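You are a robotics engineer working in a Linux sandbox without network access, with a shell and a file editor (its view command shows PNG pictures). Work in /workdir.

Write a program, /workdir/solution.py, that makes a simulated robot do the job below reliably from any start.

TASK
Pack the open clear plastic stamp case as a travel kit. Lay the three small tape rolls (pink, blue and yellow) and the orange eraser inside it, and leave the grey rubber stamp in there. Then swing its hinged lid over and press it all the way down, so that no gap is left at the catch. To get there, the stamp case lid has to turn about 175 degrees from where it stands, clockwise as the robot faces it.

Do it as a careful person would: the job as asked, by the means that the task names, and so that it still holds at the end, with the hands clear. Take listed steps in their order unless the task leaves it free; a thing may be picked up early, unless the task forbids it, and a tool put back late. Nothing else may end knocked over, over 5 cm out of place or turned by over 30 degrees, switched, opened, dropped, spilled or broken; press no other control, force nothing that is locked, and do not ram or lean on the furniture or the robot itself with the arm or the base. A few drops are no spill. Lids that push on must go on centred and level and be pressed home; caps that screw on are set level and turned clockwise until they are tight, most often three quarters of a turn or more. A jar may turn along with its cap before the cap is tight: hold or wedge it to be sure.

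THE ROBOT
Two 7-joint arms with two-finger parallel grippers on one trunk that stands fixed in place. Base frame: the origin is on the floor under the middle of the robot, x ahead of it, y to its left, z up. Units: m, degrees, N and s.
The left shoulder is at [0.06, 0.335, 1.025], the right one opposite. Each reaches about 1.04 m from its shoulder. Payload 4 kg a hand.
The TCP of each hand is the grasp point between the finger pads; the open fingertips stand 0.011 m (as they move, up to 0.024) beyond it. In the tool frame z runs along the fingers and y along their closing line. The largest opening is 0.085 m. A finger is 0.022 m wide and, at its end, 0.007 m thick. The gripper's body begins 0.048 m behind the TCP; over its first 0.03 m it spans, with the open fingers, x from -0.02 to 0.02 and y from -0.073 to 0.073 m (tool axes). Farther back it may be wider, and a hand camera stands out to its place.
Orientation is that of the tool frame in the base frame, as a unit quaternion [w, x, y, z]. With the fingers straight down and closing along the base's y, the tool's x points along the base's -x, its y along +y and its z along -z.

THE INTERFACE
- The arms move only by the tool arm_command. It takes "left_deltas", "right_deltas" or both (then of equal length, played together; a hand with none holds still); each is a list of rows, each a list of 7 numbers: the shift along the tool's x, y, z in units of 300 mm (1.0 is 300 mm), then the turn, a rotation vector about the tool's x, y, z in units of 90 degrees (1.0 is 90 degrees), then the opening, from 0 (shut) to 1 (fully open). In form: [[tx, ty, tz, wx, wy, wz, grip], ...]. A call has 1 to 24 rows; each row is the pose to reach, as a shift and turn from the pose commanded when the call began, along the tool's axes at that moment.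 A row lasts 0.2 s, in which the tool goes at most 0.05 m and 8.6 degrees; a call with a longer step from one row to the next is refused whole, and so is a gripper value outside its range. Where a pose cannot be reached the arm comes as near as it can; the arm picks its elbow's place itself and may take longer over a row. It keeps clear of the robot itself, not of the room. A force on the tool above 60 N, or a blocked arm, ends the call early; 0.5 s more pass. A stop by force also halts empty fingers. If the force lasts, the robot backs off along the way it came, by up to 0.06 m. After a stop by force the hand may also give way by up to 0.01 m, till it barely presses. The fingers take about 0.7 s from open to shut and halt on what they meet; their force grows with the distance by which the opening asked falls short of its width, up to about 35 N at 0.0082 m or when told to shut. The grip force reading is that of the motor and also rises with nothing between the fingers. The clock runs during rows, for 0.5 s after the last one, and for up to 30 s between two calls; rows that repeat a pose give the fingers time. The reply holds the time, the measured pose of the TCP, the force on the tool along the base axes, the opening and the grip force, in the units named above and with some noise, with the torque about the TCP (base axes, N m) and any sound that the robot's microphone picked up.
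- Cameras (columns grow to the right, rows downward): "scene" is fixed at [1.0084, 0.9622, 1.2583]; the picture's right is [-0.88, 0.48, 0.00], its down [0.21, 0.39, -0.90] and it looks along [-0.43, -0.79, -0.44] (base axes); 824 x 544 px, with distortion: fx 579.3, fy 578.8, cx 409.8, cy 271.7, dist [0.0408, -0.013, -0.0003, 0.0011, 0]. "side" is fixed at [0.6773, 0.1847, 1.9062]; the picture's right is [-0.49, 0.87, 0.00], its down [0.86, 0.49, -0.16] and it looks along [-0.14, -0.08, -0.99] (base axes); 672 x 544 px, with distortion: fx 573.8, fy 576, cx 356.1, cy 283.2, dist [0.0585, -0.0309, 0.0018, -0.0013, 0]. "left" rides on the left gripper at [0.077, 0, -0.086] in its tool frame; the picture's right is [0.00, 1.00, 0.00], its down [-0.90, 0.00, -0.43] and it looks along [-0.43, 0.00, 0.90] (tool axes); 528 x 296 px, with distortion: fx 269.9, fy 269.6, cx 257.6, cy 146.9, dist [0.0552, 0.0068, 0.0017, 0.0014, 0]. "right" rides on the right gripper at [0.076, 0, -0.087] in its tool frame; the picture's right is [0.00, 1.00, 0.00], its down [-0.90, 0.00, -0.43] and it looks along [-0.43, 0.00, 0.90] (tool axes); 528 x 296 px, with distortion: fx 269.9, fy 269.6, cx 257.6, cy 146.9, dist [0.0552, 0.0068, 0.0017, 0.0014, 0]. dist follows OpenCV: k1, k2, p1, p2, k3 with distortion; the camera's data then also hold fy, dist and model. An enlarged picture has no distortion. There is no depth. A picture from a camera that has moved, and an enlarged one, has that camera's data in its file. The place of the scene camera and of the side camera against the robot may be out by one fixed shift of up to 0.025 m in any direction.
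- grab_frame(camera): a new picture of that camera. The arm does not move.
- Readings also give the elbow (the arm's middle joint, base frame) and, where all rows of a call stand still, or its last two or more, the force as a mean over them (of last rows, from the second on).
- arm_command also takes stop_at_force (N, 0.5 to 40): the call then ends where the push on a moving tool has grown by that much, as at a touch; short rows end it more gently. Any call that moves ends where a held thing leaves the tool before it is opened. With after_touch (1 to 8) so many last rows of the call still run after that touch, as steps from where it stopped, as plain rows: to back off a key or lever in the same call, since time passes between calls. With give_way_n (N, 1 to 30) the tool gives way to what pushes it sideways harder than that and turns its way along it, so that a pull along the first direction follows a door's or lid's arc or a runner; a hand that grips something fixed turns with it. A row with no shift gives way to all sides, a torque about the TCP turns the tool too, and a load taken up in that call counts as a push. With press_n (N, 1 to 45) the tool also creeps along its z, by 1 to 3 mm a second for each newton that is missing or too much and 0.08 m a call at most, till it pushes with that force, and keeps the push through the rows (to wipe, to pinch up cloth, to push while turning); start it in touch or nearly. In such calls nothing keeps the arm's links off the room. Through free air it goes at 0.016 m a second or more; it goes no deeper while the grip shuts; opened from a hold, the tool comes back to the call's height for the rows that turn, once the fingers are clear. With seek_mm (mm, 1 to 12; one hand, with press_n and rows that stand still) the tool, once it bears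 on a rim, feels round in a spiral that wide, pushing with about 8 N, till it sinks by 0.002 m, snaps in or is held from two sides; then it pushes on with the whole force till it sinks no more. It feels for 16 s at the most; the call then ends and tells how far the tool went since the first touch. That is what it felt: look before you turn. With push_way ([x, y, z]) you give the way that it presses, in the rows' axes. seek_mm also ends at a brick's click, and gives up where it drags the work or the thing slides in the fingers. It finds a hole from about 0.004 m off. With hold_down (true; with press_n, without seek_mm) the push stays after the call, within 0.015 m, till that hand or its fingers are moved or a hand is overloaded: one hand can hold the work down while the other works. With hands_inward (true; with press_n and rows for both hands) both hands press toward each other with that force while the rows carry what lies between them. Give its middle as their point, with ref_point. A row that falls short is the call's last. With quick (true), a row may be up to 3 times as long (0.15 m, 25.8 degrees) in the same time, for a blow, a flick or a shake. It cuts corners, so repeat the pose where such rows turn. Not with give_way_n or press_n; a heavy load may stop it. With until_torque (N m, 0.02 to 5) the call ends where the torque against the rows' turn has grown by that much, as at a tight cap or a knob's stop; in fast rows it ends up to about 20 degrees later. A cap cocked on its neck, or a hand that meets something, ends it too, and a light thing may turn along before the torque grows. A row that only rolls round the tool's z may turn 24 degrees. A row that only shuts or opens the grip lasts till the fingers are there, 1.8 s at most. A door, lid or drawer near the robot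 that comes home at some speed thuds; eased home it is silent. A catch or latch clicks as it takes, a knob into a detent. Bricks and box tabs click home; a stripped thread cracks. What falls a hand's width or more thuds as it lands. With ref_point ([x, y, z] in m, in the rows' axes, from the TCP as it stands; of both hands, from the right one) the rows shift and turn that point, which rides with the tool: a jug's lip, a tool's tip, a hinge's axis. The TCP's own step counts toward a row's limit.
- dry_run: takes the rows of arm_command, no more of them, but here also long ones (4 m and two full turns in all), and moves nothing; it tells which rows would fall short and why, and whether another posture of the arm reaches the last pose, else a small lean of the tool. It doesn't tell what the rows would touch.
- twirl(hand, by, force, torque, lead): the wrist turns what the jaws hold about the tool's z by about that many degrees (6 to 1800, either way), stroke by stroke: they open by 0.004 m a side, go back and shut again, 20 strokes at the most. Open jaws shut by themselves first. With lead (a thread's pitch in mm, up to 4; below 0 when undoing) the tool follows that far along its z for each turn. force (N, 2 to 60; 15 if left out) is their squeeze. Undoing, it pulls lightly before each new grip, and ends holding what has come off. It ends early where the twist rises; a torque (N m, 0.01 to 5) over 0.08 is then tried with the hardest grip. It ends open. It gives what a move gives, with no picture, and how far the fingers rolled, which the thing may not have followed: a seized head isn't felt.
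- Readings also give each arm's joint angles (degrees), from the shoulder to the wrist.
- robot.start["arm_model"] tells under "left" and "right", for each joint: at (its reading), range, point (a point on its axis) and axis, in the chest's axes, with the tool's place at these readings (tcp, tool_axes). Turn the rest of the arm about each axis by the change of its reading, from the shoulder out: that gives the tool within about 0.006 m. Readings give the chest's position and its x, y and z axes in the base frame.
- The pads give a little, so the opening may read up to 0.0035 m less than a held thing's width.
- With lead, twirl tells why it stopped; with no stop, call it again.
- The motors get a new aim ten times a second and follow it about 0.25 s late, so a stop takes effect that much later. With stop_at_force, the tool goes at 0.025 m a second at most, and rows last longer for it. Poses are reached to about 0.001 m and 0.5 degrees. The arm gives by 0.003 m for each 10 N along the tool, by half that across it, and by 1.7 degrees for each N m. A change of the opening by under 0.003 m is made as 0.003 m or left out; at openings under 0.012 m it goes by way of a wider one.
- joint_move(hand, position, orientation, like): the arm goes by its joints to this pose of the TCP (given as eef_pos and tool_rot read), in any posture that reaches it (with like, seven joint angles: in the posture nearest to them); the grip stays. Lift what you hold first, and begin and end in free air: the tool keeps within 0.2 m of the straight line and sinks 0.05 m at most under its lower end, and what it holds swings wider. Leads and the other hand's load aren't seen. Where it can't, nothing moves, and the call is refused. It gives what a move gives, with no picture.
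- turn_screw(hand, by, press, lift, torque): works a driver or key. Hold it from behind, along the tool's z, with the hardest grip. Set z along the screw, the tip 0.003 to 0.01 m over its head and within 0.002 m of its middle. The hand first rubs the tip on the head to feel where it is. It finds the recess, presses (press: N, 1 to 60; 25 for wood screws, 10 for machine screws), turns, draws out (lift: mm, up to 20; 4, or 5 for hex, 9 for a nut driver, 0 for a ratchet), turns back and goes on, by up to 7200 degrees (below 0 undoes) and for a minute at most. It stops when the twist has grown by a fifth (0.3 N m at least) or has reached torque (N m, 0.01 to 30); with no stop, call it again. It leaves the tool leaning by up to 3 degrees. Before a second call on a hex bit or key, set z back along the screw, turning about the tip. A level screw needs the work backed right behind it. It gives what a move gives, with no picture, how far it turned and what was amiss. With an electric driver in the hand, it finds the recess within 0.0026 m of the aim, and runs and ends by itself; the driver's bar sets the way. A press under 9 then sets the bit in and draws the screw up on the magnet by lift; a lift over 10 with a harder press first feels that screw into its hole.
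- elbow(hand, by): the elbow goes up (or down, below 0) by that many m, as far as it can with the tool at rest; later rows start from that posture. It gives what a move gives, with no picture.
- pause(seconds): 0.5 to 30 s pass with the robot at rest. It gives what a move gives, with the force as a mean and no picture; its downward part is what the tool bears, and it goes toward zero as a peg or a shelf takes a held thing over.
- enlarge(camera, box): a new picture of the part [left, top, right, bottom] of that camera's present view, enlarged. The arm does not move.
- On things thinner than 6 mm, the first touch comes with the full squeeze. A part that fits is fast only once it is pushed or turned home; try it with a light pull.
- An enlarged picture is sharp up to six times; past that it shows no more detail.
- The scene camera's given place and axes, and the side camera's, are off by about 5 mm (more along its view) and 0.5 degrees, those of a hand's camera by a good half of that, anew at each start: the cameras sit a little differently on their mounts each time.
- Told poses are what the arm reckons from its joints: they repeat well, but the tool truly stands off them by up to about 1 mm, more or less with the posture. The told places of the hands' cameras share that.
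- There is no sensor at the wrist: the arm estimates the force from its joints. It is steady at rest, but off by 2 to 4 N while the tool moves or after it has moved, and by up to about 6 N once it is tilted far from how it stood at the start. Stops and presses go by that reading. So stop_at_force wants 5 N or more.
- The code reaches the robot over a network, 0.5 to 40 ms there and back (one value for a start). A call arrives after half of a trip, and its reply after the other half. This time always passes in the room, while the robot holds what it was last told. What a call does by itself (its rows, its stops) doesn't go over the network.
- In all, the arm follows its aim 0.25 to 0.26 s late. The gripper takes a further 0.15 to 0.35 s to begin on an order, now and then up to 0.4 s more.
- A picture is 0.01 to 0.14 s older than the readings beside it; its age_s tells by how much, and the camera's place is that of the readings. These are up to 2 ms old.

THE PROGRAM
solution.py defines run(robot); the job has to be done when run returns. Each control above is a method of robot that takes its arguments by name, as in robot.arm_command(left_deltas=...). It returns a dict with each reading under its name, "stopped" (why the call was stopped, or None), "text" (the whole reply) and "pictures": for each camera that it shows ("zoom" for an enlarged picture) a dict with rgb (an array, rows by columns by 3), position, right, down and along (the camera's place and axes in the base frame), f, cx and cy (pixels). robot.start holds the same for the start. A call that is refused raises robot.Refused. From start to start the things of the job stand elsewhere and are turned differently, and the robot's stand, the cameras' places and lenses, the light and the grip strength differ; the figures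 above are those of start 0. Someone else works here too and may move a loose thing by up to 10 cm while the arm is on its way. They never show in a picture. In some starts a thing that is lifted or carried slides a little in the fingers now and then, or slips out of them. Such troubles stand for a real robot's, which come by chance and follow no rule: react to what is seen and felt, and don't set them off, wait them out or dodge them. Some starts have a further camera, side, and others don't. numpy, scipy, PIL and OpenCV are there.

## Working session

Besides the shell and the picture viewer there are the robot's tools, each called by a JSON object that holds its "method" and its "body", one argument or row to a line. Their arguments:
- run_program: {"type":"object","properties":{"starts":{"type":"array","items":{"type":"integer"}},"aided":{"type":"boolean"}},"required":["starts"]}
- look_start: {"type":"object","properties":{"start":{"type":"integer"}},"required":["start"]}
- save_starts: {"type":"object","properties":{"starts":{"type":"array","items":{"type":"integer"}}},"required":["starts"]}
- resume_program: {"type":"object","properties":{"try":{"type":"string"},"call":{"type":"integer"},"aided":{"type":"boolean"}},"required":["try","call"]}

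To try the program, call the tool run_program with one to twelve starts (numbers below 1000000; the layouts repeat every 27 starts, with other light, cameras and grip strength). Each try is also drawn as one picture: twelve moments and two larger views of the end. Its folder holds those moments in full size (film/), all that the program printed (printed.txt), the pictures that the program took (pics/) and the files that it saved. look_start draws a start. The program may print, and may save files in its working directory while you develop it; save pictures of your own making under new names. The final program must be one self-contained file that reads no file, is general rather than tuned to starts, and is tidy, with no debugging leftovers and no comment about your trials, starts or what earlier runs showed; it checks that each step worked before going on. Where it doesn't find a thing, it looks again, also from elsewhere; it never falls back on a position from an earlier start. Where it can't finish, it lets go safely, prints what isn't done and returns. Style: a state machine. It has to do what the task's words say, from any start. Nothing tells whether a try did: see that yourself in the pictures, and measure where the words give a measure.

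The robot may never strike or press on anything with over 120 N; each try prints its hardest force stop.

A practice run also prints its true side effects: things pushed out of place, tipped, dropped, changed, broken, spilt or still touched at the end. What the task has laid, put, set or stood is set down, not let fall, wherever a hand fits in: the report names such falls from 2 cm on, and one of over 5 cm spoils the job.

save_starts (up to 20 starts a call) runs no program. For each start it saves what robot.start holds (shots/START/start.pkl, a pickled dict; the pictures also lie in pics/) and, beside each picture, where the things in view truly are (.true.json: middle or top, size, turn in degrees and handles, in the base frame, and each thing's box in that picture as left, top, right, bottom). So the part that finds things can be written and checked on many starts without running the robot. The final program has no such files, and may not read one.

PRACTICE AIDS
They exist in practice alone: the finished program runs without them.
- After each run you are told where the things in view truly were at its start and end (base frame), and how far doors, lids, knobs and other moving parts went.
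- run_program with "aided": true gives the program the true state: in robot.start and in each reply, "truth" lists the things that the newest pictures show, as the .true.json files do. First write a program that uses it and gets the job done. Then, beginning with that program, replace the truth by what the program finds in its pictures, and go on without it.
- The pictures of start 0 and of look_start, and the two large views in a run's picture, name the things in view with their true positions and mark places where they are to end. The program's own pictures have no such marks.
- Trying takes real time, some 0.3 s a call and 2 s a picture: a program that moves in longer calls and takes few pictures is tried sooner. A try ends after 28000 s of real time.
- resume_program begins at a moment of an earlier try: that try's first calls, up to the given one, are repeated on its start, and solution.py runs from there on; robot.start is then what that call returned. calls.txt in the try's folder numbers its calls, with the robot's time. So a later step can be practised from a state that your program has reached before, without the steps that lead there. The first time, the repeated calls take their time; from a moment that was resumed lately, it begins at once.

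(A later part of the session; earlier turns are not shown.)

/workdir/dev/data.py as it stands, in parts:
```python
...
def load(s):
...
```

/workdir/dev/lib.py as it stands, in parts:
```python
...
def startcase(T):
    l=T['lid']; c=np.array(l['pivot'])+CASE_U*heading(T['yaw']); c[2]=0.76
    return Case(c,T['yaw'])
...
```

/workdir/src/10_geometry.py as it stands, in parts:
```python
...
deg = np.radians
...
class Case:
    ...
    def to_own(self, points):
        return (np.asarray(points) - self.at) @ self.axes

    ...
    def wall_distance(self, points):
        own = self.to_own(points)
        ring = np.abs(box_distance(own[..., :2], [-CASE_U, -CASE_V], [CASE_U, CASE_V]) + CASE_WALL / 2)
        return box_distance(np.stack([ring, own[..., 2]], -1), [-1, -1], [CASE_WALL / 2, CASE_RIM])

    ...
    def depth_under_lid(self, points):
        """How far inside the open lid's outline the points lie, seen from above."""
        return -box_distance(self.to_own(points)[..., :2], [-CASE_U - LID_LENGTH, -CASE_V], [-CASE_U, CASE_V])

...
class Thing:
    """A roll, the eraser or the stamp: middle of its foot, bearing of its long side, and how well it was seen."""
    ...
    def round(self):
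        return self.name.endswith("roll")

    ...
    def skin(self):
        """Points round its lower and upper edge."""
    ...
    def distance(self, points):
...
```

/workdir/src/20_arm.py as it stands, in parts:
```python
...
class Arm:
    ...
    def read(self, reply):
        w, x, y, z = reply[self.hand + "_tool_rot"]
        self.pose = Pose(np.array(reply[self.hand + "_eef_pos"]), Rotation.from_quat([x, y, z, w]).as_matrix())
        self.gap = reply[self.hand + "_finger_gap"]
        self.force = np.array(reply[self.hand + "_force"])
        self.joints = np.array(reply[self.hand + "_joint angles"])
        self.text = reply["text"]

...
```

```bash
cd /workdir && cat src/40_pickplan.py src/45_lidplan.py
```

```text
# ---------------------------------------------------------------- planning to move one thing into the tray

TIP_CLEARANCE = 0.003                     # between the fingertips and what the gripped thing stands on
SQUEEZE, RELEASE = 0.010, 0.014           # opening asked below the thing's width to hold it, and above it to let go
CARRY_HEIGHT = 0.032                      # of the thing's foot over the desk: clear of the rim, and no more
HOVER = 0.12                              # joint moves begin and end this far above the work
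TILTS = deg([0, 12, 24, 36, 48, 60])


@dataclass(frozen=True)
class Grip:
    """A way to hold a thing. The tilt is the same at picking and at placing, so the thing stays level."""
    tilt: float
    width: float
    twist: float = 0.0                    # the thing's yaw less the tool's azimuth
    offset: float = 0.0                   # how far behind the thing's middle the pads take it

    def pose(self, foot, azimuth, gap=None):
        axes = tool_axes(azimuth, self.tilt)
        behind = self.offset + np.interp(self.tilt, deg([0, 25, 60]), [PAD_HALF_WIDTH, 0.006, -0.003])
        lowest_corner = foot - behind * heading(azimuth) + TIP_CLEARANCE * UP
        return Pose(lowest_corner - axes @ [-PAD_HALF_WIDTH, 0, tip_length(self.width)], axes, gap)

    def holds(self, gap):
        return self.width - SQUEEZE + 0.003 < gap < self.width + 0.006

    def low_points(self, azimuth, *gaps):
        """The hand's points, from the thing's foot, that are low enough to meet anything of the job."""
        pose = self.pose(np.zeros(3), azimuth)
        points = np.vstack([pose.to_base(hand_points(gap)) for gap in gaps])
        return points[points[:, 2] < 0.06]


@dataclass
class Pick:
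    """How one arm takes a thing: from above, or from behind where the lid hangs over it."""
    arm: Arm
    thing: Thing
    grip: Grip
    azimuth: float
    opening: float
    from_behind: bool
    cost: float = 0.0

    @property
    def way_in(self):
        """From the grasp back to where the last stretch of the approach begins."""
        return 0.004 * UP - 0.05 * heading(self.azimuth) if self.from_behind else 0.03 * UP

    def resembles(self, other):
        return (isinstance(other, Pick) and np.linalg.norm(self.thing.at - other.thing.at) < 0.008
                and self.grip == other.grip and abs(wrap(self.azimuth - other.azimuth)) < deg(25))

    def poses(self):
        """Hover, ready and grasp pose."""
        grasp = self.grip.pose(self.thing.at, self.azimuth, self.opening)
        return grasp.shifted(self.way_in * [1, 1, 0] + HOVER * UP), grasp.shifted(self.way_in), grasp


@dataclass
class Slot:
    """Where in the tray a held thing goes, and the tool's azimuth there."""
    thing: Thing
    azimuth: float
    cost: float


class Scene:
    """What stands in the way of the hand: the case and the other things."""

    def __init__(self, case, others):
        self.case, self.others = case, others

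    def distance(self, points, lid=True):
        distances = [self.case.wall_distance(points)] + [other.distance(points) for other in self.others]
        return np.minimum.reduce(distances + [self.case.lid_distance(points)] if lid else distances)


def crowding(clearance):
    return (np.maximum(0.014 - clearance, 0) / 0.004) ** 2 + (np.maximum(0.005 - clearance, 0) / 0.001) ** 2


def awkwardness(arm, grip, at, azimuth):
    """Cost of holding the tool there: far or cramped reach, a turned wrist, reaching across the body."""
    fingers = tool_axes(azimuth, grip.tilt)[:, 2]
    low, high = arm.stretch(at, fingers), arm.stretch(at + HOVER * UP, fingers)
    far, near = np.maximum(low, high), np.minimum(low, high)
    turned = wrap(azimuth - arm.azimuth(np.reshape(at, (-1, 3)).mean(axis=0))) / deg(75)
    return (np.where((far > 0.715) | (near < 0.27), np.inf, 0) + (np.maximum(far - 0.63, 0) / 0.04) ** 2
            + (np.maximum(0.36 - near, 0) / 0.05) ** 2 + turned ** 2 * (1 + grip.tilt / deg(40))
            + (np.maximum(-arm.outward * at[..., 1], 0) / 0.25) ** 2)


def grips(thing):
    """Grips and azimuths for a thing: a roll from any side, the eraser by its flanks or by its ends."""
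    if thing.round:
        return [(Grip(tilt, 2 * ROLL_RADIUS), azimuth) for tilt in TILTS for azimuth in deg(np.arange(0, 360, 15))]
    holds = [(ERASER_WIDTH, 0.0, offset) for offset in (0, -0.01, 0.01, -0.02, 0.02)] + [(ERASER_LENGTH, np.pi / 2, 0)]
    return [(Grip(tilt, width, twist, offset), thing.yaw - twist + half_turn)
            for tilt in TILTS for half_turn in (0, np.pi) for width, twist, offset in holds]


def approach_cost(pick, scene):
    """Cost of the room that the fingers have on their way in, and the thing on its way out.

    The fingertips must clear everything. Higher up a finger may brush the lid's edge, which gives way
    lightly; a finger that lies flat enough just raises it.
    """
    case, hand = scene.case, pick.grip.low_points(pick.azimuth, pick.opening, pick.grip.width)
    points = pick.thing.at + hand + np.linspace(0, 1, 6)[:, None, None] * pick.way_in
    cost = crowding(scene.distance(points, lid=False).min())
    if pick.thing.at[2] > case.at[2] + LID_HINGE / 2:         # it lies on the lid
        return cost
    over_lid = points[..., 2] - case.lid_height(points)
    meets_lid = (over_lid < 0.008) & (over_lid > -0.005 if pick.from_behind else True)
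    meets_lid[-1] = over_lid[-1] < 0.008
    lid_room = np.where(meets_lid, -case.depth_under_lid(points), 1.0)
    tips = hand[:, 2] < 0.02
    give = np.full((len(points), 1), 0.15 if pick.from_behind and pick.grip.tilt >= TILTS[-1] else 0.5)
    give[-1] = 0.5
    way_out = -case.depth_under_lid(pick.thing.skin() + pick.way_in).max()
    return max(cost, crowding(min(lid_room[:, tips].min(), (give * lid_room).min() + 0.007, 0.5 * way_out + 0.007)))


def picks(arms, thing, scene):
    """The ways to take a thing, the best first."""
    found = []
    for grip, azimuth in grips(thing):
        at = grip.pose(thing.at, azimuth).at
        reach = {arm: awkwardness(arm, grip, at, azimuth) for arm in arms}
        if min(reach.values()) > 25:
            continue
        options = []
        for spare, from_behind in product((0.036, 0.022, 0.013), (False, True)):
            pick = Pick(None, thing, grip, azimuth, min(grip.width + spare, FULL_GAP), from_behind)
            narrow = ((0.036 - pick.opening + grip.width) / 0.011) ** 2
            options.append(replace(pick, cost=approach_cost(pick, scene) + narrow + 3 * from_behind))
            if options[0].cost < 2:
                break
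        best = min(options, key=lambda option: option.cost)
        best.cost += (grip.tilt / deg(30)) ** 2 + abs(grip.offset) / 0.006
        found += [replace(best, arm=arm, cost=best.cost + cost) for arm, cost in reach.items() if cost <= 25]
    return sorted(found, key=lambda pick: pick.cost)


def slots(arm, thing, grip, scene):
    """For each azimuth of the tool, the best free place in the tray. Corners come first, to save room."""
    own = np.array(list(product(np.linspace(-0.056, 0.056, 15), np.linspace(-0.064, 0.064, 17), [CASE_FLOOR])))
    feet, found = scene.case.to_base(own), []
    central = 4 * (1 - np.abs(own[:, 0]) / 0.056) + 4 * (1 - np.abs(own[:, 1]) / 0.064)
    for azimuth in scene.case.yaw + deg(np.arange(0, 360, 22.5)):
        pose = grip.pose(np.zeros(3), azimuth)
        reach = awkwardness(arm, grip, feet + pose.at, azimuth)
        if reach.min() > 12:
            continue
        placed = Thing(thing.name, np.zeros(3), azimuth + grip.twist)
        hand = grip.low_points(azimuth, grip.width + RELEASE)
        room = np.minimum(scene.distance(feet[:, None] + hand).min(axis=1),
                          scene.distance(feet[:, None] + placed.skin()[::2]).min(axis=1) - 0.002)
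        cost = crowding(room) + reach + central
        found.append(Slot(replace(placed, at=feet[cost.argmin()]), azimuth, cost.min()))
    return found


def transfers(options, scene, count=6):
    """The best pairs of a pick and a slot."""
    known, found = {}, []
    for pick in options:
        if len(found) >= count and pick.cost > found[0][0] - min(slot.cost for _, _, slot in found) + 2:
            break
        key = pick.arm, pick.grip
        if key not in known:
            known[key] = slots(pick.arm, pick.thing, pick.grip, scene)
        costs = [slot.cost + (wrap(slot.azimuth - pick.azimuth) / deg(100)) ** 2 for slot in known[key]]
        if costs:
            found.append((pick.cost + min(costs), pick, known[key][int(np.argmin(costs))]))
            found.sort(key=lambda entry: entry[0])
    return [(pick, slot) for _, pick, slot in found[:count]]


def carry_path(pick, slot, scene):
    """Poses from the ready pose to just above the slot, rising no more than is needed to clear everything."""
    grip, start = pick.grip, pick.thing.at + pick.way_in
    ahead = pick.arm.azimuth(start)
    turn = wrap(slot.azimuth - ahead) - wrap(pick.azimuth - ahead)
    count = int(max(np.linalg.norm(slot.thing.at - start) / 0.02, abs(turn) / deg(6))) + 2
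    feet, azimuths = np.linspace(start, slot.thing.at, count), pick.azimuth + np.linspace(0, turn, count)
    feet[:, 2] = scene.case.at[2] + CARRY_HEIGHT
    for foot, azimuth in zip(feet, azimuths):
        held = Thing(pick.thing.name, np.zeros(3), azimuth + grip.twist)
        points = np.vstack([held.skin(), grip.low_points(azimuth, grip.width)])
        while scene.distance(foot + points).min() < 0.010:
            foot[2] += 0.002
    feet[:, 2] = ndimage.maximum_filter1d(feet[:, 2], 3)
    return [grip.pose(foot, azimuth) for foot, azimuth in zip(feet, azimuths)]


# ---------------------------------------------------------------- planning the lid's swing

@dataclass
class Swing:
    """A way to carry the lid over with one of its side edges lying loosely between the fingers.

    The hinge is free and the case is light, so the fingers follow the edge's own arc: the lid rests on
    the outer finger up to the top and on the inner finger from there down. Along the arc the fingers
    have a skew (within the lid's plane, toward the hinge) and a slope (out of that plane).
    """
    arm: Arm
    case: Case
    side: int
    radius: float
    skew: np.ndarray = None
    slope: np.ndarray = None
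    cost: float = 0.0

    ANGLES = deg(np.linspace(175, 5, 18))
    END_SLOPE = deg(31)
    WIDE, NARROW = 0.052, 0.024

    def frames(self, angles, skew, slope):
        """TCP places, finger directions, closing lines and gaps at these lid angles."""
        sin, cos = np.sin(angles)[:, None], np.cos(angles)[:, None]
        u, v, _ = self.case.axes.T
        along, outer = cos * u + sin * UP, cos * UP - sin * u
        inward = -self.side * np.cos(skew)[:, None] * v - np.sin(skew)[:, None] * along
        fingers = np.cos(slope)[:, None] * inward + np.sin(slope)[:, None] * outer
        closing = np.cos(slope)[:, None] * outer - np.sin(slope)[:, None] * inward
        gap = np.interp(angles, deg([40, 70, 110, 140]), [self.WIDE, self.NARROW, self.NARROW, self.WIDE])
        across = np.interp(angles, deg([80, 100]), [-1, 1]) * (gap / 2 - 0.001)
        depth = 0.025 - 0.007 * np.abs(np.sin(skew))
        edge = self.case.lid_frame().at + self.radius * along + self.side * CASE_V * v
        at = edge - across[:, None] * closing - (tip_length(gap) - depth)[:, None] * fingers
        return at, fingers, closing, gap

    def fit(self):
        """Choose skew and slope so that the wrist stays in easy reach and well above the desk."""
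        count = len(self.ANGLES)
        usual = -self.END_SLOPE * np.cos(self.ANGLES)
        ends = np.interp(np.arange(count), [0, 2, count - 3, count - 1], [1, 0, 0, 1])

        def strain(values):
            skew, slope = values[:count], values[count:]
            at, fingers, _, _ = self.frames(self.ANGLES, skew, slope)
            wrist, stretch = at - self.arm.hand_length * fingers, self.arm.stretch(at, fingers)
            return np.concatenate([
                skew / deg(60), ends * skew / deg(35), np.maximum(np.abs(skew) - deg(45), 0) / deg(5),
                (slope - usual) / deg(25), ends * (slope - usual) / deg(0.7),
                np.diff(skew) / deg(14), np.diff(slope - usual) / deg(8),
                np.maximum(stretch - 0.67, 0) / 0.025, np.maximum(stretch - 0.705, 0) / 0.003,
                np.maximum(0.36 - stretch, 0) / 0.03, np.maximum(0.30 - wrist[:, 0], 0) / 0.03,
                np.maximum(-0.05 - self.arm.outward * wrist[:, 1], 0) / 0.1,
                np.maximum(self.case.at[2] + 0.17 - wrist[:, 2], 0) / 0.02])

        best = optimize.least_squares(strain, np.concatenate([np.zeros(count), usual]), ftol=1e-3, max_nfev=25)
        self.skew, self.slope, self.cost = best.x[:count], best.x[count:], best.cost
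        return self

    def arc(self):
        """Poses from under the open lid to just above the rim."""
        angles = deg(np.arange(175, 4, -2.5))
        skew, slope = (np.interp(-angles, -self.ANGLES, values) for values in (self.skew, self.slope))
        poses = []
        for angle, at, fingers, closing, gap in zip(angles, *self.frames(angles, skew, slope)):
            closing = closing * np.sign(np.cross(closing, fingers) @ self.case.lid_frame(angle).axes[:, 0])
            pose = Pose(at, np.column_stack([np.cross(closing, fingers), closing, fingers]), gap)
            if angle < deg(30) and self.lowest(pose) < CASE_RIM + 0.004:
                poses.append(pose.shifted(UP * (CASE_RIM + 0.004 - self.lowest(pose))))
                break
            poses.append(pose)
        return [poses[0].shifted(UP * (0.006 - self.lowest(poses[0])))] + poses[1:]

    def lowest(self, pose):
        return pose.to_base(hand_points(pose.gap))[:, 2].min() - self.case.at[2]

    def paths(self):
        """The way in under the edge, the arc, and the way out from under the lowered lid."""
        arc = self.arc()
        back = arc[0].shifted(-0.06 * arc[0].axes[:, 2])
        out = arc[-1].shifted(0.035 * self.side * self.case.axes[:, 1])
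        away = out.shifted(-0.03 * out.axes[:, 2] + 0.07 * UP)
        return [back.shifted(0.10 * UP), back, arc[0]], arc[1:], [out, away]

    def resembles(self, other):
        return isinstance(other, Swing) and (self.side, self.radius) == (other.side, other.radius)

    def footprint(self):
        """Places on the desk that the lower finger passes closely over on its way in."""
        reach = product(self.radius + np.array([-0.015, 0, 0.015]), CASE_V + np.arange(-0.025, 0.03, 0.01))
        return self.case.to_base([(-CASE_U - along, self.side * out, 0.01) for along, out in reach])


def swings(arms, case, view, spoilt):
    """The ways to swing the lid, the best first; the view shows what lies under its edges."""
    found = [Swing(*choice).fit() for choice in product(arms, [case], (-1, 1), (0.08, 0.11, 0.14, 0.165))]
    for swing in found:
        swing.cost += 20 * sum(swing.resembles(other) for other in spoilt) + (0.165 - swing.radius) / 0.02
        swing.cost += 20 * view.cluttered(swing.footprint()) if view else 0
    return sorted(found, key=lambda swing: swing.cost)
```

```bash
cd /workdir && cat src/50_job.py
```

```text
# ---------------------------------------------------------------- the robot: looking and getting about

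USUAL_DESK = 0.75                         # a first guess at a desk's height; it is measured before anything is gripped
NEAR, WHOLE_CASE, FAR = 0.24, 0.36, 0.46  # camera distances for one thing, for the case, and for a search
SEARCH_GRID = [(0.65, 0), (0.62, 0.4), (0.62, -0.4), (0.4, 0.2), (0.4, -0.2), (0.25, 0.65), (0.25, -0.65),
               (0.85, 0.25), (0.85, -0.25), (0.6, 0.75), (0.6, -0.75)]
GUARD = 8                                 # newtons at which a careful move stops


class Body:
    """Both arms and the cameras. One arm works at a time while the other waits by its shoulder."""

    def __init__(self, robot):
        self.robot = robot
        self.arms = [Arm(robot, hand) for hand in ("left", "right")]
        self.parked = set()
        self.desk = USUAL_DESK

    def view(self, picture):
        return View(picture, [(arm.pose, arm.gap) for arm in self.arms])

    def look(self, camera):
        return self.view(self.robot.grab_frame(camera=camera)["pictures"][camera])

    def rise(self, arm):
        missing = self.desk + HOVER + 0.01 - arm.aim.at[2]
        if missing > 0.005:
            arm.move(arm.aim.shifted(missing * UP))

    def park(self, arm):
        if arm in self.parked:
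            return
        self.rise(arm)
        for x, y in ((0.38, 0.45), (0.4, 0.35), (0.33, 0.3)):
            pose = Pose(np.array([x, arm.outward * y, self.desk + 0.38]), tool_axes(0, deg(10)))
            if any(arm.swing_to(pose, posture) for posture in arm.postures([pose])):
                self.parked.add(arm)
                return

    def travel(self, arm, poses):
        """Bring the arm to the first pose, in a posture from which it can follow the rest; tell whether it could."""
        for posture in arm.postures(poses):
            for other in self.arms:
                if other is not arm:
                    self.park(other)
            self.parked.discard(arm)
            self.rise(arm)
            if arm.swing_to(poses[0], posture) and (len(poses) == 1 or arm.can_follow(poses[1:])):
                return True
        return False

    def arms_for(self, place):
        return sorted(self.arms, key=lambda arm: np.linalg.norm(place - arm.shoulder) + 0.08 * (arm in self.parked))

    def view_of(self, place, distance, turn=0.0):
        """A hand camera's view of a place, from as straight above as the arm allows, or None."""
        for arm, lean in product(self.arms_for(place), deg([0, 10, -10, 20, -20, 30, 40, 50])):
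            azimuth = arm.azimuth(place) + turn
            axes = tool_axes(azimuth, lean + CAMERA_PITCH - deg(4))
            pose = Pose(place - distance * tool_axes(azimuth, lean)[:, 2] - axes @ CAMERA_IN_TOOL, axes)
            pose.at[2] = max(pose.at[2], self.desk + HOVER)
            if 0.33 < arm.stretch(pose.at, axes[:, 2]) < 0.69 and self.travel(arm, [pose]):
                if arm.aim.gap < FULL_GAP - 0.01:
                    arm.set_gap(FULL_GAP)
                return self.look(arm.hand)
        return None

    def viewpoints(self, last_seen, spot, distance):
        """Where to look: where it was, from near and far; where a fixed camera suggests; then all over the desk."""
        ahead = np.array([0.55, 0, self.desk])
        if last_seen is not None:
            yield last_seen, distance, 0.0
            yield last_seen, FAR, deg(35)
        for arm in self.arms:
            self.park(arm)
        for camera in ("side", "scene"):
            if camera in self.robot.start["pictures"] and (hint := spot(self.look(camera), ahead, 0.9)):
                yield hint.at, FAR, deg(-35)
        places = [np.array([x, y, self.desk]) for x, y in SEARCH_GRID]
        for place in sorted(places, key=lambda p: np.linalg.norm(p - (ahead if last_seen is None else last_seen))):
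            yield place, FAR, 0.0

    def search(self, what, last_seen, spot, distance):
        """Look till spot(view, around, span) finds the thing in the middle of a view from that distance."""
        for place, how_far, turn in self.viewpoints(last_seen, spot, distance):
            for _ in range(3):
                view = self.view_of(place, how_far, turn)
                found = view and spot(view, place, how_far)
                if not found:
                    break
                if how_far == distance and np.linalg.norm((found.at - place)[:2]) < 0.2 * distance:
                    return view, found
                place, how_far = np.array([*found.at[:2], self.desk]), distance
        raise Setback(f"the {what} was not found")

    @staticmethod
    def feel_to(arm, pose, force=GUARD):
        """Go slowly to the pose, stopping at a touch; tell by how much the tool fell short."""
        for _ in range(2):
            before = arm.pose.at
            stopped = arm.move(pose, stop_at_force=force)
            short = np.linalg.norm(arm.pose.at - pose.at)
            if not stopped or short < 0.004 or np.linalg.norm(arm.pose.at - before) < 0.002:
                break
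        return short

    def reach_over(self, spot):
        """Bring shut fingertips over a spot; give the arm and the pose in which they would just touch it."""
        for arm, tilt in product(self.arms_for(spot), TILTS[1:]):
            axes = tool_axes(arm.azimuth(spot), tilt)
            pose = Pose(spot - axes @ [-PAD_HALF_WIDTH, 0, tip_length(0)], axes, 0.0)
            hover = pose.shifted(HOVER * UP)
            if arm.stretch(hover.at, axes[:, 2]) < 0.65 and self.travel(arm, [hover, pose]):
                arm.set_gap(0.0)
                return arm, pose
        raise Setback("no arm reaches the place to be touched")

    @staticmethod
    def tip_height(arm):
        return arm.pose.to_base(hand_points(0.0))[:, 2].min()


# ---------------------------------------------------------------- the job

NAMES = ("pink roll", "blue roll", "yellow roll", "eraser")
TRIES = 6                                 # for each thing, and for each other step


class State(Enum):
    GLANCE = auto()
    GAUGE_DESK = auto()
    TAKE_STOCK = auto()
    FIND_THING = auto()
    PICK_UP = auto()
    CARRY = auto()
    SET_DOWN = auto()
    SWING_LID = auto()
    PRESS_LID = auto()
    CONFIRM = auto()
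    FINISHED = auto()


class Job:
    """The state machine. Each state's method does its step, checks it, and names the next state.

    A step that does not work out raises Setback; the job then goes on from a fresh look at the case.
    """

    def __init__(self, robot):
        self.robot, self.body = robot, Body(robot)
        self.case = self.stamp = None
        self.places = {}                  # rough places of the case and the things, to look there first
        self.things = {}                  # the things as a hand camera last saw them
        self.name = self.pick = self.slot = None          # the thing in work and the plan for it
        self.tries, self.spoilt = Counter(), []
        self.gauged = self.holding = self.swung = self.pressed = False

    def run(self):
        state = State.GLANCE
        while state is not State.FINISHED:
            try:
                state = getattr(self, state.name.lower())()
            except (Setback, self.robot.Refused) as setback:
                print(f"{state.name}: {setback}")
                state = self.recover(state)
        self.finish()

    def recover(self, failed):
        if self.holding:
            self.put_back()
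        if failed not in (State.FIND_THING, State.PICK_UP, State.CARRY, State.SET_DOWN):
            self.tries[failed] += 1
        if self.tries[failed] >= (2 if failed in (State.GAUGE_DESK, State.TAKE_STOCK, State.CONFIRM) else TRIES):
            return State.FINISHED
        if self.swung:
            return State.PRESS_LID
        return State.TAKE_STOCK if self.gauged else State.GAUGE_DESK

    def finish(self):
        for arm in self.body.arms:
            self.body.park(arm)
        undone = [f"the {name} is not in the case" for name in NAMES if not self.is_packed(name)]
        if not self.pressed:
            undone.append("the lid is not pressed shut")
        print("Not done: " + "; ".join(undone) if undone else "Done: the case is packed and shut.")

    # ------------------------------------------------------------ what is where

    def scene(self, without=None):
        others = [thing for name, thing in self.things.items() if name != without]
        return Scene(self.case, others + [self.stamp] if self.stamp else others)

    def spot(self, view, name, around=None, span=1.3):
        """The thing in this view, on the desk or on the tray's floor, or None."""
        found = find_thing(view, name, self.body.desk, around, span)
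        if not found or found[0].match < SURE_MATCH:
            return None
        if self.case and self.case.depth_in_tray(found[0].at) > 0:
            return raised(view, found[0], self.body.desk + CASE_FLOOR)
        return found[0]

    def note_things(self, view):
        """Bring the list of things up to date; one that is gone from its place in plain view is struck off."""
        for name in NAMES:
            if thing := self.spot(view, name):
                self.things[name], self.places[name] = thing, thing.at
            elif name in self.things and view.shows(self.things[name].skin()).all():
                del self.things[name]

    def is_packed(self, name):
        """Whether the thing lies on the tray's floor, and on neither the rim nor another thing."""
        if name not in self.things or not self.case:
            return False
        skin = self.things[name].skin()[::2]
        return (self.case.depth_in_tray(skin).min() > -0.003
                and all(other.distance(skin - UP).min() > -0.003 for other in self.scene(name).others))

    def locate_case(self):
        """Look at the case from above and note where it and everything near it is; give that view."""
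        view, tray = self.body.search("case", self.places.get("case"), find_tray, WHOLE_CASE)
        if not self.gauged:
            self.body.desk = tray.at[2]
        yaw = self.case.yaw if self.case else self.find_hinge(view, tray)
        tray.yaw = yaw + wrap(tray.yaw - yaw, np.pi)
        case = Case(np.array([*tray.at[:2], self.body.desk]), tray.yaw)
        if stamp := find_stamp(view, tray):
            self.stamp = carried_along(stamp, tray, case)
        elif self.stamp:
            self.stamp = carried_along(self.stamp, self.case, case)
        self.case, self.places["case"] = case, case.at
        self.note_things(view)
        return view, tray

    def find_hinge(self, view, tray):
        """The bearing from hinge to catch, told by the open lid's edges in this view or in further ones."""
        for turn in deg([0, 50, -50, 90]):
            if case := tray and with_hinge(view, tray):
                return case.yaw
            view = self.body.view_of(self.places.get("case", tray and tray.at), FAR, turn)
            tray = view and find_tray(view, self.places["case"], FAR)
        raise Setback("the lid was not found")

    def case_has_moved(self, view):
        """Whether walls that should show in this close view are missing."""
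        fitted = refine_case(view, self.case, (6.0, 3.0, 1.5))
        response, seen = wall_response(view, fitted, 1.5)
        astray = np.linalg.norm((fitted.at - self.case.at)[:2]) > 0.015
        return wall_response(view, self.case)[1].sum() >= 12 and (astray or response.sum() < 0.25 * seen.sum())

    # ------------------------------------------------------------ states: getting ready

    def glance(self):
        """Take rough places from the first pictures."""
        views = [self.body.view(picture) for picture in self.robot.start["pictures"].values()]
        ahead = np.array([0.55, 0, self.body.desk])
        trays = [(wall_score(view, tray), tray) for view in views if (tray := find_tray(view, ahead, 0.8))]
        if trays:
            self.places["case"] = max(trays, key=lambda entry: entry[0])[1].at
        for name in NAMES:
            if sightings := [thing for view in views if (thing := self.spot(view, name))]:
                self.places[name] = max(sightings, key=lambda thing: thing.match).at
        return State.GAUGE_DESK

    def gauge_desk(self):
        """Find the case, and touch a free place on its floor to learn how high the desk is."""
        self.locate_case()
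        spots = self.case.to_base([(u, v, CASE_FLOOR) for u, v in product((0, -0.03, 0.03), repeat=2)])
        room = np.minimum(self.scene().distance(spots), 0.04)
        arm, pose = self.body.reach_over(spots[room.argmax()])
        arm.move(pose.shifted(0.03 * UP))
        short = self.body.feel_to(arm, pose.shifted(-0.04 * UP), force=6)
        floor = self.body.tip_height(arm)
        self.body.rise(arm)
        if short < 0.004 or short > 0.065:
            raise Setback("the tray's floor was not felt where it was seen")
        self.body.desk, self.gauged = floor - CASE_FLOOR, True
        return State.TAKE_STOCK

    def take_stock(self):
        """See what lies in the tray, and choose the next thing: first those that are hardest to get at."""
        self.locate_case()
        missing = [name for name in NAMES if not self.is_packed(name)]
        if not missing:
            return State.SWING_LID
        missing = [name for name in missing if self.tries[name] < TRIES]
        if not missing:
            return State.FINISHED
        self.name = max(missing, key=lambda name: self.case.depth_under_lid(self.places[name]) - 0.1 * self.tries[name]
                        if name in self.places else -9)
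        self.tries[self.name] += 1
        return State.FIND_THING

    # ------------------------------------------------------------ states: one thing into the tray

    def find_thing(self):
        """Look at the chosen thing from close by."""
        name = self.name
        view, thing = self.body.search(name, self.places.get(name),
                                       lambda view, around, span: self.spot(view, name, around, span), NEAR)
        self.note_things(view)
        self.things[name] = self.on_or_under_lid(view, thing) if self.case.depth_under_lid(thing.at) > 0 else thing
        return State.TAKE_STOCK if self.is_packed(name) else State.PICK_UP

    def on_or_under_lid(self, view, thing):
        """Tell by a second view from the side whether a thing seen through the lid lies on it or below it."""
        second = self.body.view_of(thing.at + 0.09 * view.axes[0], NEAR)
        again = second and self.spot(second, thing.name, thing.at, 0.06)
        if not again:
            return thing
        lid = self.case.lid_height(thing.at) + 0.001
        on_lid = raised(view, thing, lid)
        agrees = np.linalg.norm(on_lid.at - raised(second, again, lid).at) < np.linalg.norm(thing.at - again.at)
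        return on_lid if agrees else thing

    def pick_up(self):
        """Plan, come close, look once more, grip and lift."""
        scene = self.scene(without=self.name)
        options = [pick for pick in picks(self.body.arms, self.things[self.name], scene)
                   if not any(pick.resembles(other) for other in self.spoilt)]
        for pick, self.slot in transfers(options, scene):
            hover, ready, grasp = pick.poses()
            onward = carry_path(pick, self.slot, scene)[::4] + [pick.grip.pose(self.slot.thing.at, self.slot.azimuth)]
            if self.body.travel(pick.arm, [hover, ready, grasp, *onward]):
                break
        else:
            raise Setback(f"no way to reach the {self.name} was found")
        arm, above = pick.arm, ready.shifted((0.03 - pick.way_in[2]) * UP)
        arm.set_gap(pick.opening)
        if arm.move(above) or pick.from_behind and self.body.feel_to(arm, ready) > 0.005:
            self.spoilt.append(pick)
            raise Setback(f"the way to the {self.name} is blocked")
        self.pick = pick = self.aimed_anew(pick)
        _, ready, grasp = pick.poses()
        arm.move(ready)
        if self.body.feel_to(arm, grasp) < 0.006:
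            arm.set_gap(pick.grip.width - SQUEEZE)
            self.holding = pick.grip.holds(arm.gap)
            if not self.holding:
                arm.set_gap(pick.opening)
        arm.move(replace(ready, gap=None), step=0.01)
        if not self.holding:
            self.spoilt.append(pick)
            raise Setback(f"the fingers did not get hold of the {self.name}")
        self.check_hold()
        return State.CARRY

    def aimed_anew(self, pick):
        """The pick, set right by a look from just before the thing."""
        view = self.body.look(pick.arm.hand)
        seen = self.spot(view, self.name, pick.thing.at, 0.2)
        if not seen:
            raise Setback(f"the {self.name} is no longer there")
        seen = raised(view, seen, pick.thing.at[2])
        turn = 0.0 if seen.round else wrap(seen.yaw - pick.thing.yaw, np.pi)
        self.things[self.name], self.places[self.name] = seen, seen.at
        if np.linalg.norm(seen.at - pick.thing.at) > 0.015 or abs(turn) > deg(12):
            raise Setback(f"the {self.name} has been moved")
        return replace(pick, thing=seen, azimuth=pick.azimuth + turn)

    def check_hold(self):
        arm = self.pick.arm
        if not self.pick.grip.holds(arm.gap):
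            arm.rest()
            self.holding = False
            self.places[self.name] = np.array([*arm.pose.at[:2], self.body.desk])
            del self.things[self.name]
            arm.set_gap(self.pick.grip.width + RELEASE)
            raise Setback(f"the {self.name} slipped out of the fingers")

    def carry(self):
        """Carry the thing low over to its place, and see that the tray is still there."""
        arm = self.pick.arm
        stopped = arm.move(*carry_path(self.pick, self.slot, self.scene(without=self.name)))
        self.check_hold()
        if stopped:
            self.spoilt.append(self.pick)
            raise Setback(f"the carry ended early: {stopped}")
        if self.tries["case moved"] < 3 and self.case_has_moved(self.body.look(arm.hand)):
            self.tries["case moved"] += 1
            raise Setback("the case is not where it was")
        return State.SET_DOWN

    def set_down(self):
        """Lower the thing onto the tray's floor and let go."""
        arm, grip = self.pick.arm, self.pick.grip
        short = self.body.feel_to(arm, grip.pose(self.slot.thing.at + 0.0005 * UP, self.slot.azimuth))
        self.check_hold()
        if short > 0.009:
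            raise Setback(f"the {self.name} met something above the tray's floor")
        self.let_go(self.slot.thing)
        return State.TAKE_STOCK

    def let_go(self, thing):
        self.pick.arm.set_gap(self.pick.grip.width + RELEASE)
        self.holding = False
        self.things[self.name], self.places[self.name] = thing, thing.at
        self.pick.arm.move(self.pick.arm.aim.shifted(0.03 * UP), step=0.015)

    def put_back(self):
        """Set the held thing down again where its carry began, or where it is if it cannot get there."""
        pick, arm = self.pick, self.pick.arm
        path = carry_path(pick, self.slot, self.scene(without=self.name))
        arm.move(*way_back(path, arm.pose))
        self.body.feel_to(arm, replace(arm.aim, at=np.array([*arm.aim.at[:2], pick.poses()[2].at[2]])))
        self.let_go(replace(pick.thing, at=pick.thing.at + (arm.pose.at - pick.poses()[2].at) * [1, 1, 0]))

    # ------------------------------------------------------------ states: the lid

    def swing_lid(self):
        """Take a side edge of the lid loosely between the fingers and bring it over."""
        view = self.body.view_of(self.case.to_base([-CASE_U - LID_LENGTH / 2, 0, 0]), WHOLE_CASE)
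        for swing in swings(self.body.arms, self.case, view, self.spoilt)[:6]:
            (hover, before, under), arc, way_out = swing.paths()
            if self.body.travel(swing.arm, [hover, before, under, *arc[::4], *way_out]):
                break
        else:
            raise Setback("no way to swing the lid was found")
        arm = swing.arm
        arm.set_gap(hover.gap)
        arm.move(before)
        if self.tries["case moved"] < 5 and self.case_has_moved(self.body.look(arm.hand)):
            self.tries["case moved"] += 1
            raise Setback("the case is not where it was")
        self.spoilt.append(swing)
        if self.body.feel_to(arm, under) > 0.006:
            arm.move(before)
            raise Setback("the way under the lid's edge is blocked")
        if stopped := arm.move(*arc):
            arm.move(*way_back([before, under, *arc], arm.pose))
            raise Setback(f"the swing ended early: {stopped}")
        arm.move(way_out[0], step=0.004)
        arm.move(way_out[1])
        self.swung = True
        return State.PRESS_LID

    def press_lid(self):
        """Press the lid down by the catch, and feel whether it lies on the rim."""
        view, tray = self.locate_case()
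        if lid_score(view, tray) > 2 * LID_SEEN:
            self.swung = False
            raise Setback("the lid is still open")
        arm, pose = self.body.reach_over(self.case.to_base([CASE_U - 0.025, 0, LID_TOP]))
        arm.move(pose.shifted(0.02 * UP))
        force = 15 + 5 * min(self.tries[State.PRESS_LID], 3)
        arm.move(pose.shifted(-0.0008 * force * UP), stop_at_force=force)
        gap = self.body.tip_height(arm) - self.case.at[2] - LID_TOP
        self.body.rise(arm)
        if gap < -0.006:
            self.swung = False
            raise Setback("no lid was felt over the tray")
        if gap > 0.003:
            raise Setback(f"the lid still stands {gap * 1000:.0f} mm high")
        self.pressed = True
        return State.CONFIRM

    def confirm(self):
        """A last look: the lid is over the tray, and everything is under it."""
        view, tray = self.locate_case()
        if lid_score(view, tray) > 2 * LID_SEEN:
            self.swung = self.pressed = False
            raise Setback("the lid is open again")
        return State.FINISHED


def run(robot):
    Job(robot).run()
```

```bash
cd /workdir && ls dev runs && cat dev/t_tight.py dev/t_plan.py dev/data.py dev/lib.py dev/x_log.py dev/sumlog.py
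```

```text
dev:
base0.py
build.sh
data.py
lib.py
log.sh
pic1.py
pics.py
sumlog.py
t_case.py
t_case2.py
t_col.py
t_er.py
t_items.py
t_plan.py
t_st.py
t_swing.py
t_tight.py
x_collect.py
x_lid.py
x_log.py

runs:
003_start0
004_start0
005_start2
005_start5
006_start17
006_start20
006_start24
006_start25
006_start26
006_start3
006_start6
006_start8
007_start0
007_start2
008_start2
009_start11
009_start13
009_start17
009_start24
009_start25
009_start26
exec(open('/workdir/dev/lib.py').read())
class R: pass
ims=[]
for s in (11,13,20,24,25,26):
    d,T=load(s); r=R(); r.start=d; arms=[Arm(r,h) for h in('left','right')]; case=startcase(T)
    things=[Thing('pink roll',np.array([*t['centre'][:2],0.76])) for t in T['rolls']]+[Thing('eraser',np.array([*T['eraser']['centre'][:2],0.76]),deg(T['eraser']['yaw']))]
    things.sort(key=lambda t:-case.depth_under_lid(t.at)); th=things.pop(0); sc=Scene(case,things)
    ps=picks(arms,th,sc); p=ps[0]
    print(s,th.at.round(2),[(round(q.cost,1),round(np.degrees(q.grip.tilt)),q.grip.width,q.grip.offset,round(q.opening-q.grip.width,3),q.from_behind) for q in ps[:3]])
    im=np.full((400,400,3),255,np.uint8); px=lambda P:((P-th.at)[:,[1,0]]*-1500+200).round().astype(int)
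    for t in things+[th]: cv2.polylines(im,[cv2.convexHull(px(t.skin()))],True,(0,0,255))
    for u0,u1,c in((-CASE_U,CASE_U,(0,0,0)),(-CASE_U-0.184,-CASE_U,(0,160,0))): cv2.polylines(im,[px(case.to_base([(u0,-.1,0),(u1,-.1,0),(u1,.1,0),(u0,.1,0)]))],True,c)
    P=p.grip.low_points(p.azimuth,p.opening)
    for x in px(th.at+P[P[:,2]<0.04]): cv2.circle(im,tuple(map(int,x)),1,(255,0,0))
    cv2.putText(im,str(s),(2,14),0,0.5,(0,0,0)); ims.append(im)
montage(ims,3,'m_plana')
exec(open('/workdir/dev/lib.py').read())
class R: pass
ims=[]
for s in map(int,sys.argv[2:]):
    d,T=load(s); r=R(); r.start=d; arms=[Arm(r,h) for h in('left','right')]; case=startcase(T)
    things=[Thing('pink roll',np.array([*t['centre'][:2],0.76])) for t in T['rolls']]+[Thing('eraser',np.array([*T['eraser']['centre'][:2],0.76]),deg(T['eraser']['yaw']))]
    things.sort(key=lambda t:-case.depth_under_lid(t.at))
    done=[Thing('stamp',case.to_base([-0.043,-0.074,0.004]),case.yaw)]; o=f'{s}:'; t0=time.time()
    im=np.full((260,260,3),255,np.uint8); px=lambda P:(case.to_own(P)[:,:2]*[1000,-1000]+130).round().astype(int)
    cv2.rectangle(im,(130-90,130-97),(130+90,130+97),(0,0,0)); cv2.putText(im,str(s),(2,14),0,0.5,(0,0,0))
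    while things:
        th=things.pop(0); sc=Scene(case,things+done)
        tr=transfers(picks(arms,th,sc),sc)
        if not tr: o+=' NONE'; continue
        p,sl=tr[0]; path=carry_path(p,sl,sc); q=p.arm.postures([*p.poses(),path[0],path[len(path)//2],path[-1]])
        room=sc.distance(sl.thing.at+p.grip.low_points(sl.azimuth,p.grip.width+RELEASE)).min()
        o+=f" {th.name[0]}{p.arm.hand[0].upper()} t{np.degrees(p.grip.tilt):2.0f} a{np.degrees(wrap(p.azimuth-p.arm.azimuth(th.at))):4.0f} o{(p.opening-p.grip.width)*1000:2.0f}{'B' if p.from_behind else ' '} c{p.cost:4.1f}+{sl.cost:4.1f} r{room*1000:2.0f} q{len(q)} |"
        done.append(sl.thing)
        for x in px(sl.thing.at+p.grip.low_points(sl.azimuth,p.grip.width+RELEASE)[p.grip.low_points(sl.azimuth,p.grip.width+RELEASE)[:,2]<0.02]): cv2.circle(im,tuple(map(int,x)),1,(255,0,0))
    for th in done: cv2.polylines(im,[cv2.convexHull(px(th.skin()))],True,(0,0,255))
    ims.append(im); print(o,round(time.time()-t0),flush=True)
montage(ims,5,'m_plan'+sys.argv[1])
import pickle, json, glob, numpy as np
def load(s):
    d=pickle.load(open(f'/workdir/shots/{s}/start.pkl','rb'))
    th={}; seen={}
    for f in glob.glob(f'/workdir/shots/{s}/pics/*.true.json'):
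        cam=f.split('_')[-1].split('.')[0]
        for t in json.load(open(f))['things']:
            k=(t['name'],tuple(t.get('centre',t.get('top')))); th[k]=t; seen.setdefault(k,[]).append(cam)
    T={'rolls':[t for t in th.values() if t['name'].startswith('washi')],
       'eraser':[t for t in th.values() if t['name']=='eraser'][0],
       'case':[t for t in th.values() if t['name']=='stamp case' and 'top' in t][0],
       'lid':[t for t in th.values() if t['name']=='stamp case lid'][0],'seen':seen}
    l=T['lid']; a=np.array(l['handles'][0])-l['pivot']; T['yaw']=np.arctan2(-a[1],-a[0])
    return d,T
import sys,time,glob,os,pickle; sys.path.insert(0,'/workdir/dev')
from data import *
exec(''.join(open(f).read() for f in sorted(glob.glob('/workdir/src/*.py'))))
def startview(d,cam):
    hands=[(Pose(np.array(d[h+'_eef_pos']),Rotation.from_quat(np.roll(d[h+'_tool_rot'],-1)).as_matrix()),0.085) for h in('left','right')]
    return View(d['pictures'][cam],hands)
def recview(v): return View(v['pic'],[(Pose(a,R),min(g,0.085)) for a,R,g in v['poses']])
NAMES=['pink roll','blue roll','yellow roll','eraser']
def runviews(s): return pickle.load(open(f'/workdir/runs/006_start{s}/views.pkl','rb'))
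def truthcase(tr):
    l=[t for t in tr if t['name']=='stamp case lid']
    if not l: return None
    l=l[0]; a=np.array(l['axis']); yaw=np.arctan2(a[0],-a[1]); c=np.array(l['pivot'])+CASE_U*heading(yaw); c[2]=0.76
    return Case(c,yaw)
def startcase(T):
    l=T['lid']; c=np.array(l['pivot'])+CASE_U*heading(T['yaw']); c[2]=0.76
    return Case(c,T['yaw'])
def drawcase(img,view,case,col,k=1):
    for z in (0,CASE_RIM):
        P=case.to_base([(a*CASE_U,b*CASE_V,z) for a,b in((1,1),(1,-1),(-1,-1),(-1,1))])
        cv2.polylines(img,[((view.project(P)+0.5)*k-0.5).round().astype(np.int32)],True,col,1)
    P=case.lid_frame().to_base(np.array([(0,CASE_V,0),(LID_LENGTH,CASE_V,0),(LID_LENGTH,-CASE_V,0),(0,-CASE_V,0)]))
    cv2.polylines(img,[((view.project(P)+0.5)*k-0.5).round().astype(np.int32)],False,col,1)
def montage(ims,cols,name):
    h=max(i.shape[0] for i in ims); w=max(i.shape[1] for i in ims); rows=(len(ims)+cols-1)//cols
    M=np.zeros((rows*h,cols*w,3),np.uint8)
    for k,i in enumerate(ims): M[k//cols*h:k//cols*h+i.shape[0],k%cols*w:k%cols*w+i.shape[1]]=i
    cv2.imwrite(f'/workdir/pics/{name}.png',M[...,::-1])
RUNS=[6,8,17,25,26,3,20,24]


# ---- development logging
import time as _time, pickle as _pickle
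class Spy:
    def __init__(s,r): s.r=r; s.start=r.start; s.Refused=r.Refused; s.last=r.start; s.n=0; s.log=open('log.txt','w'); s.lid=None; s.t=0
    def say(s,*a): print(*a,file=s.log,flush=True)
    def __getattr__(s,n):
        def f(**k):
            s.n+=1
            try: o=getattr(s.r,n)(**k)
            except s.Refused as e: s.say(f'   #{s.n} {n} REFUSED',str(e)[:200]); raise
            if n=='dry_run':
                if 'fall short' in o['text']: s.say(f'   #{s.n} dry',o['text'][:300])
                return o
            s.last=o; s.t=o.get('time_s',0)
            for t in o.get('truth',[]):
                if t['name']=='stamp case lid': s.lid=t
            h=k.get('hand') or k.get('camera') or ('left' if 'left_deltas' in k else 'right')
            snd=[l for l in o['text'].split('\n') if 'sound' in l.lower() or 'heard' in l.lower()]
            if n=='grab_frame': s.say(f'   #{s.n} picture',h)
            elif h+'_eef_pos' in o:
                s.say(f"   #{s.n} {n[:5]} {h[0]} t{s.t:.0f} p{o[h+'_eef_pos']} g{o[h+'_finger_gap']} F{o[h+'_force']}",o.get('stopped') or '',*snd,(s.lid['now'],s.lid['pivot'],s.lid['axis'][:2]) if s.lid else '')
            return o
        return f
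def _wrap(name):
    f=getattr(Job,name)
    def g(self):
        r=self.robot; r.say(name.upper(),self.name if name in('find_thing','pick_up') else '')
        try: return f(self)
        except Setback as e: r.say('  SETBACK',e); raise
        finally:
            if name=='gauge_desk': r.say('  desk',self.body.desk)
            if name in('take_stock','confirm','press_lid') and self.case: r.say('  case',self.case.at.round(4),round(np.degrees(self.case.yaw),1),{n[0]:((self.case.to_own(t.at)[:2]*1000).round().tolist(),round(t.match,2)) for n,t in self.things.items()},self.stamp and round(self.stamp.match,2))
            if name=='pick_up' and self.pick: p=self.pick; r.say('  pick',p.arm.hand,round(np.degrees(p.grip.tilt)),p.grip.width,p.grip.offset,'az',round(np.degrees(p.azimuth)),p.opening,p.from_behind,round(p.cost,1),p.thing.at.round(4),'slot',(self.case.to_own(self.slot.thing.at)[:2]*1000).round(),round(self.slot.cost,1))
            if name=='swing_lid' and self.spoilt and isinstance(self.spoilt[-1],Swing): w=self.spoilt[-1]; r.say('  swing',w.arm.hand,w.side,w.radius,round(w.cost,1))
    setattr(Job,name,g)
for _s in State:
    if _s is not State.FINISHED: _wrap(_s.name.lower())
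_chm=Job.case_has_moved
def _chm2(self,view):
    f=refine_case(view,self.case,(6.0,3.0,1.5)); a,b=wall_response(view,f,1.5)
    self.robot.say('  moved?',((f.at-self.case.at)*1000).round(),b.sum(),round(a.sum()/max(b.sum(),1),2)); return _chm(self,view)
Job.case_has_moved=_chm2
def run(robot):
    t=_time.time(); robot=Spy(robot); Job(robot).run(); robot.say('END',round(robot.t),'s sim',round(_time.time()-t),'s real')
import sys,re,glob
import numpy as np
for d in sys.argv[1:]:
  for f in sorted(glob.glob(f'/workdir/runs/{d}*/log.txt')):
    L=open(f).read().replace('np.float64','').split('\n'); out=[]; lids=[]; state=''
    for l in L:
        if l[:1].isupper(): state=l.split()[0]
        m=re.search(r'\((-?[\d.]+), \[(-?[\d.]+), (-?[\d.]+), (-?[\d.]+)\], \[(-?[\d.]+), (-?[\d.]+)\]\)',l)
        if m: lids.append((state,*map(float,m.groups())))
        if l.startswith('  pick'): w=l.split(); out.append(f"{w[1][0]}t{w[2]}{'B' if 'True' in l else ''}c{w[9]}")
        elif l.startswith('  desk'): out.append(f'desk{float(l.split()[1])*1000-760:+.1f}')
        elif l.startswith('  swing'): out.append('swing '+' '.join(l.split()[1:]))
        elif 'SETBACK' in l: out.append('\n   !!'+state+l[9:90]+'\n  ')
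        elif 'REFUSED' in l or ' dry ' in l: out.append('\n   '+l.strip()[:130]+'\n  ')
        elif l.startswith('  moved?'): out.append('m'+'/'.join(l.split(']')[1].split()))
        elif l.startswith('END'): out.append(l)
        elif '#' in l:
            n=l.split()[0]
            if 'heard' in l: out.append(f"{n}<{re.search('heard: ([^(]*)',l).group(1).strip()}>")
            if 'stopped' in l and state not in('GAUGE_DESK','PRESS_LID'): out.append(f"{n}[{state}:{l.split('): ')[-1][:40]}]")
    if lids:
        a=np.array([x[1:] for x in lids]); k=[i for i,x in enumerate(lids) if x[0]=='SWING_LID']; k0=k[0] if k else len(a)-1
        yaw=lambda r:np.degrees(np.arctan2(r[4],-r[5]))
        out.append(f"drift pre {np.linalg.norm(a[k0,1:3]-a[0,1:3])*1000:.0f} swing {np.linalg.norm(a[-1,1:3]-a[k0,1:3])*1000:.0f}mm {(yaw(a[-1])-yaw(a[0])+180)%360-180:.0f}deg; after swing {a[k[-1],0] if k else None} end {a[-1,0]}")
    print(f.split('/')[-2],' '.join(out))
```

```bash
cd /workdir && cat > dev/t_depth.py <<'E'
exec(open('/workdir/dev/lib.py').read())
for s in range(27):
    d,T=load(s); case=startcase(T)
    things=[Thing('pink roll',np.array([*t['centre'][:2],0.76])) for t in T['rolls']]+[Thing('eraser',np.array([*T['eraser']['centre'][:2],0.76]),deg(T['eraser']['yaw']))]
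    o=f'{s:2d} case {case.at[:2].round(2)} yaw {np.degrees(case.yaw):4.0f}: '
    for t in things:
        sk=t.skin(); dl=case.depth_under_lid(sk).max()*1000; dw=case.wall_distance(sk).min()*1000
        near=min(u.distance(sk).min() for u in things if u is not t)*1000
        if dl>-15 or dw<20 or near<15: o+=f"{t.name[0]} own{(case.to_own(t.at)[:2]*1000).round()} lid{dl:.0f} wall{dw:.0f} nb{near:.0f} | "
    print(o)
E
python3 dev/t_depth.py
```

```text
 0 case [0.73 0.2 ] yaw -101: p own[-207. -132.] lid-10 wall97 nb115 | 
 1 case [0.71 0.  ] yaw -163: 
 2 case [0.67 0.1 ] yaw -176: 
 3 case [0.7  0.14] yaw    7: 
 4 case [0.58 0.03] yaw -173: 
 5 case [ 0.7  -0.05] yaw    1: 
 6 case [ 0.7  -0.09] yaw  166: p own[-167.  135.] lid-13 wall61 nb28 | 
 7 case [ 0.76 -0.12] yaw   91: 
 8 case [0.71 0.14] yaw  168: 
 9 case [0.7  0.22] yaw  159: 
10 case [ 0.7  -0.05] yaw   69: p own[-313.  -29.] lid-13 wall198 nb137 | 
11 case [ 0.72 -0.05] yaw -103: e own[-310.   -3.] lid-13 wall198 nb74 | 
12 case [0.69 0.13] yaw  -12: 
13 case [0.74 0.1 ] yaw  -47: e own[-200.  124.] lid9 wall98 nb128 | 
14 case [0.68 0.18] yaw  116: 
15 case [ 0.73 -0.11] yaw   13: 
16 case [ 0.71 -0.13] yaw   -0: 
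17 case [ 0.49 -0.36] yaw  142: 
18 case [ 0.65 -0.09] yaw -100: 
19 case [0.63 0.14] yaw  129: 
20 case [ 0.63 -0.26] yaw -123: 
21 case [0.68 0.17] yaw   80: 
22 case [ 0.69 -0.14] yaw  -70: 
23 case [0.69 0.09] yaw  -17: 
24 case [0.78 0.01] yaw  -55: 
25 case [0.73 0.24] yaw  -69: p own[-267.  -19.] lid33 wall152 nb102 | 
26 case [0.76 0.03] yaw -142: e own[-133. -131.] lid-8 wall18 nb32 | 
```

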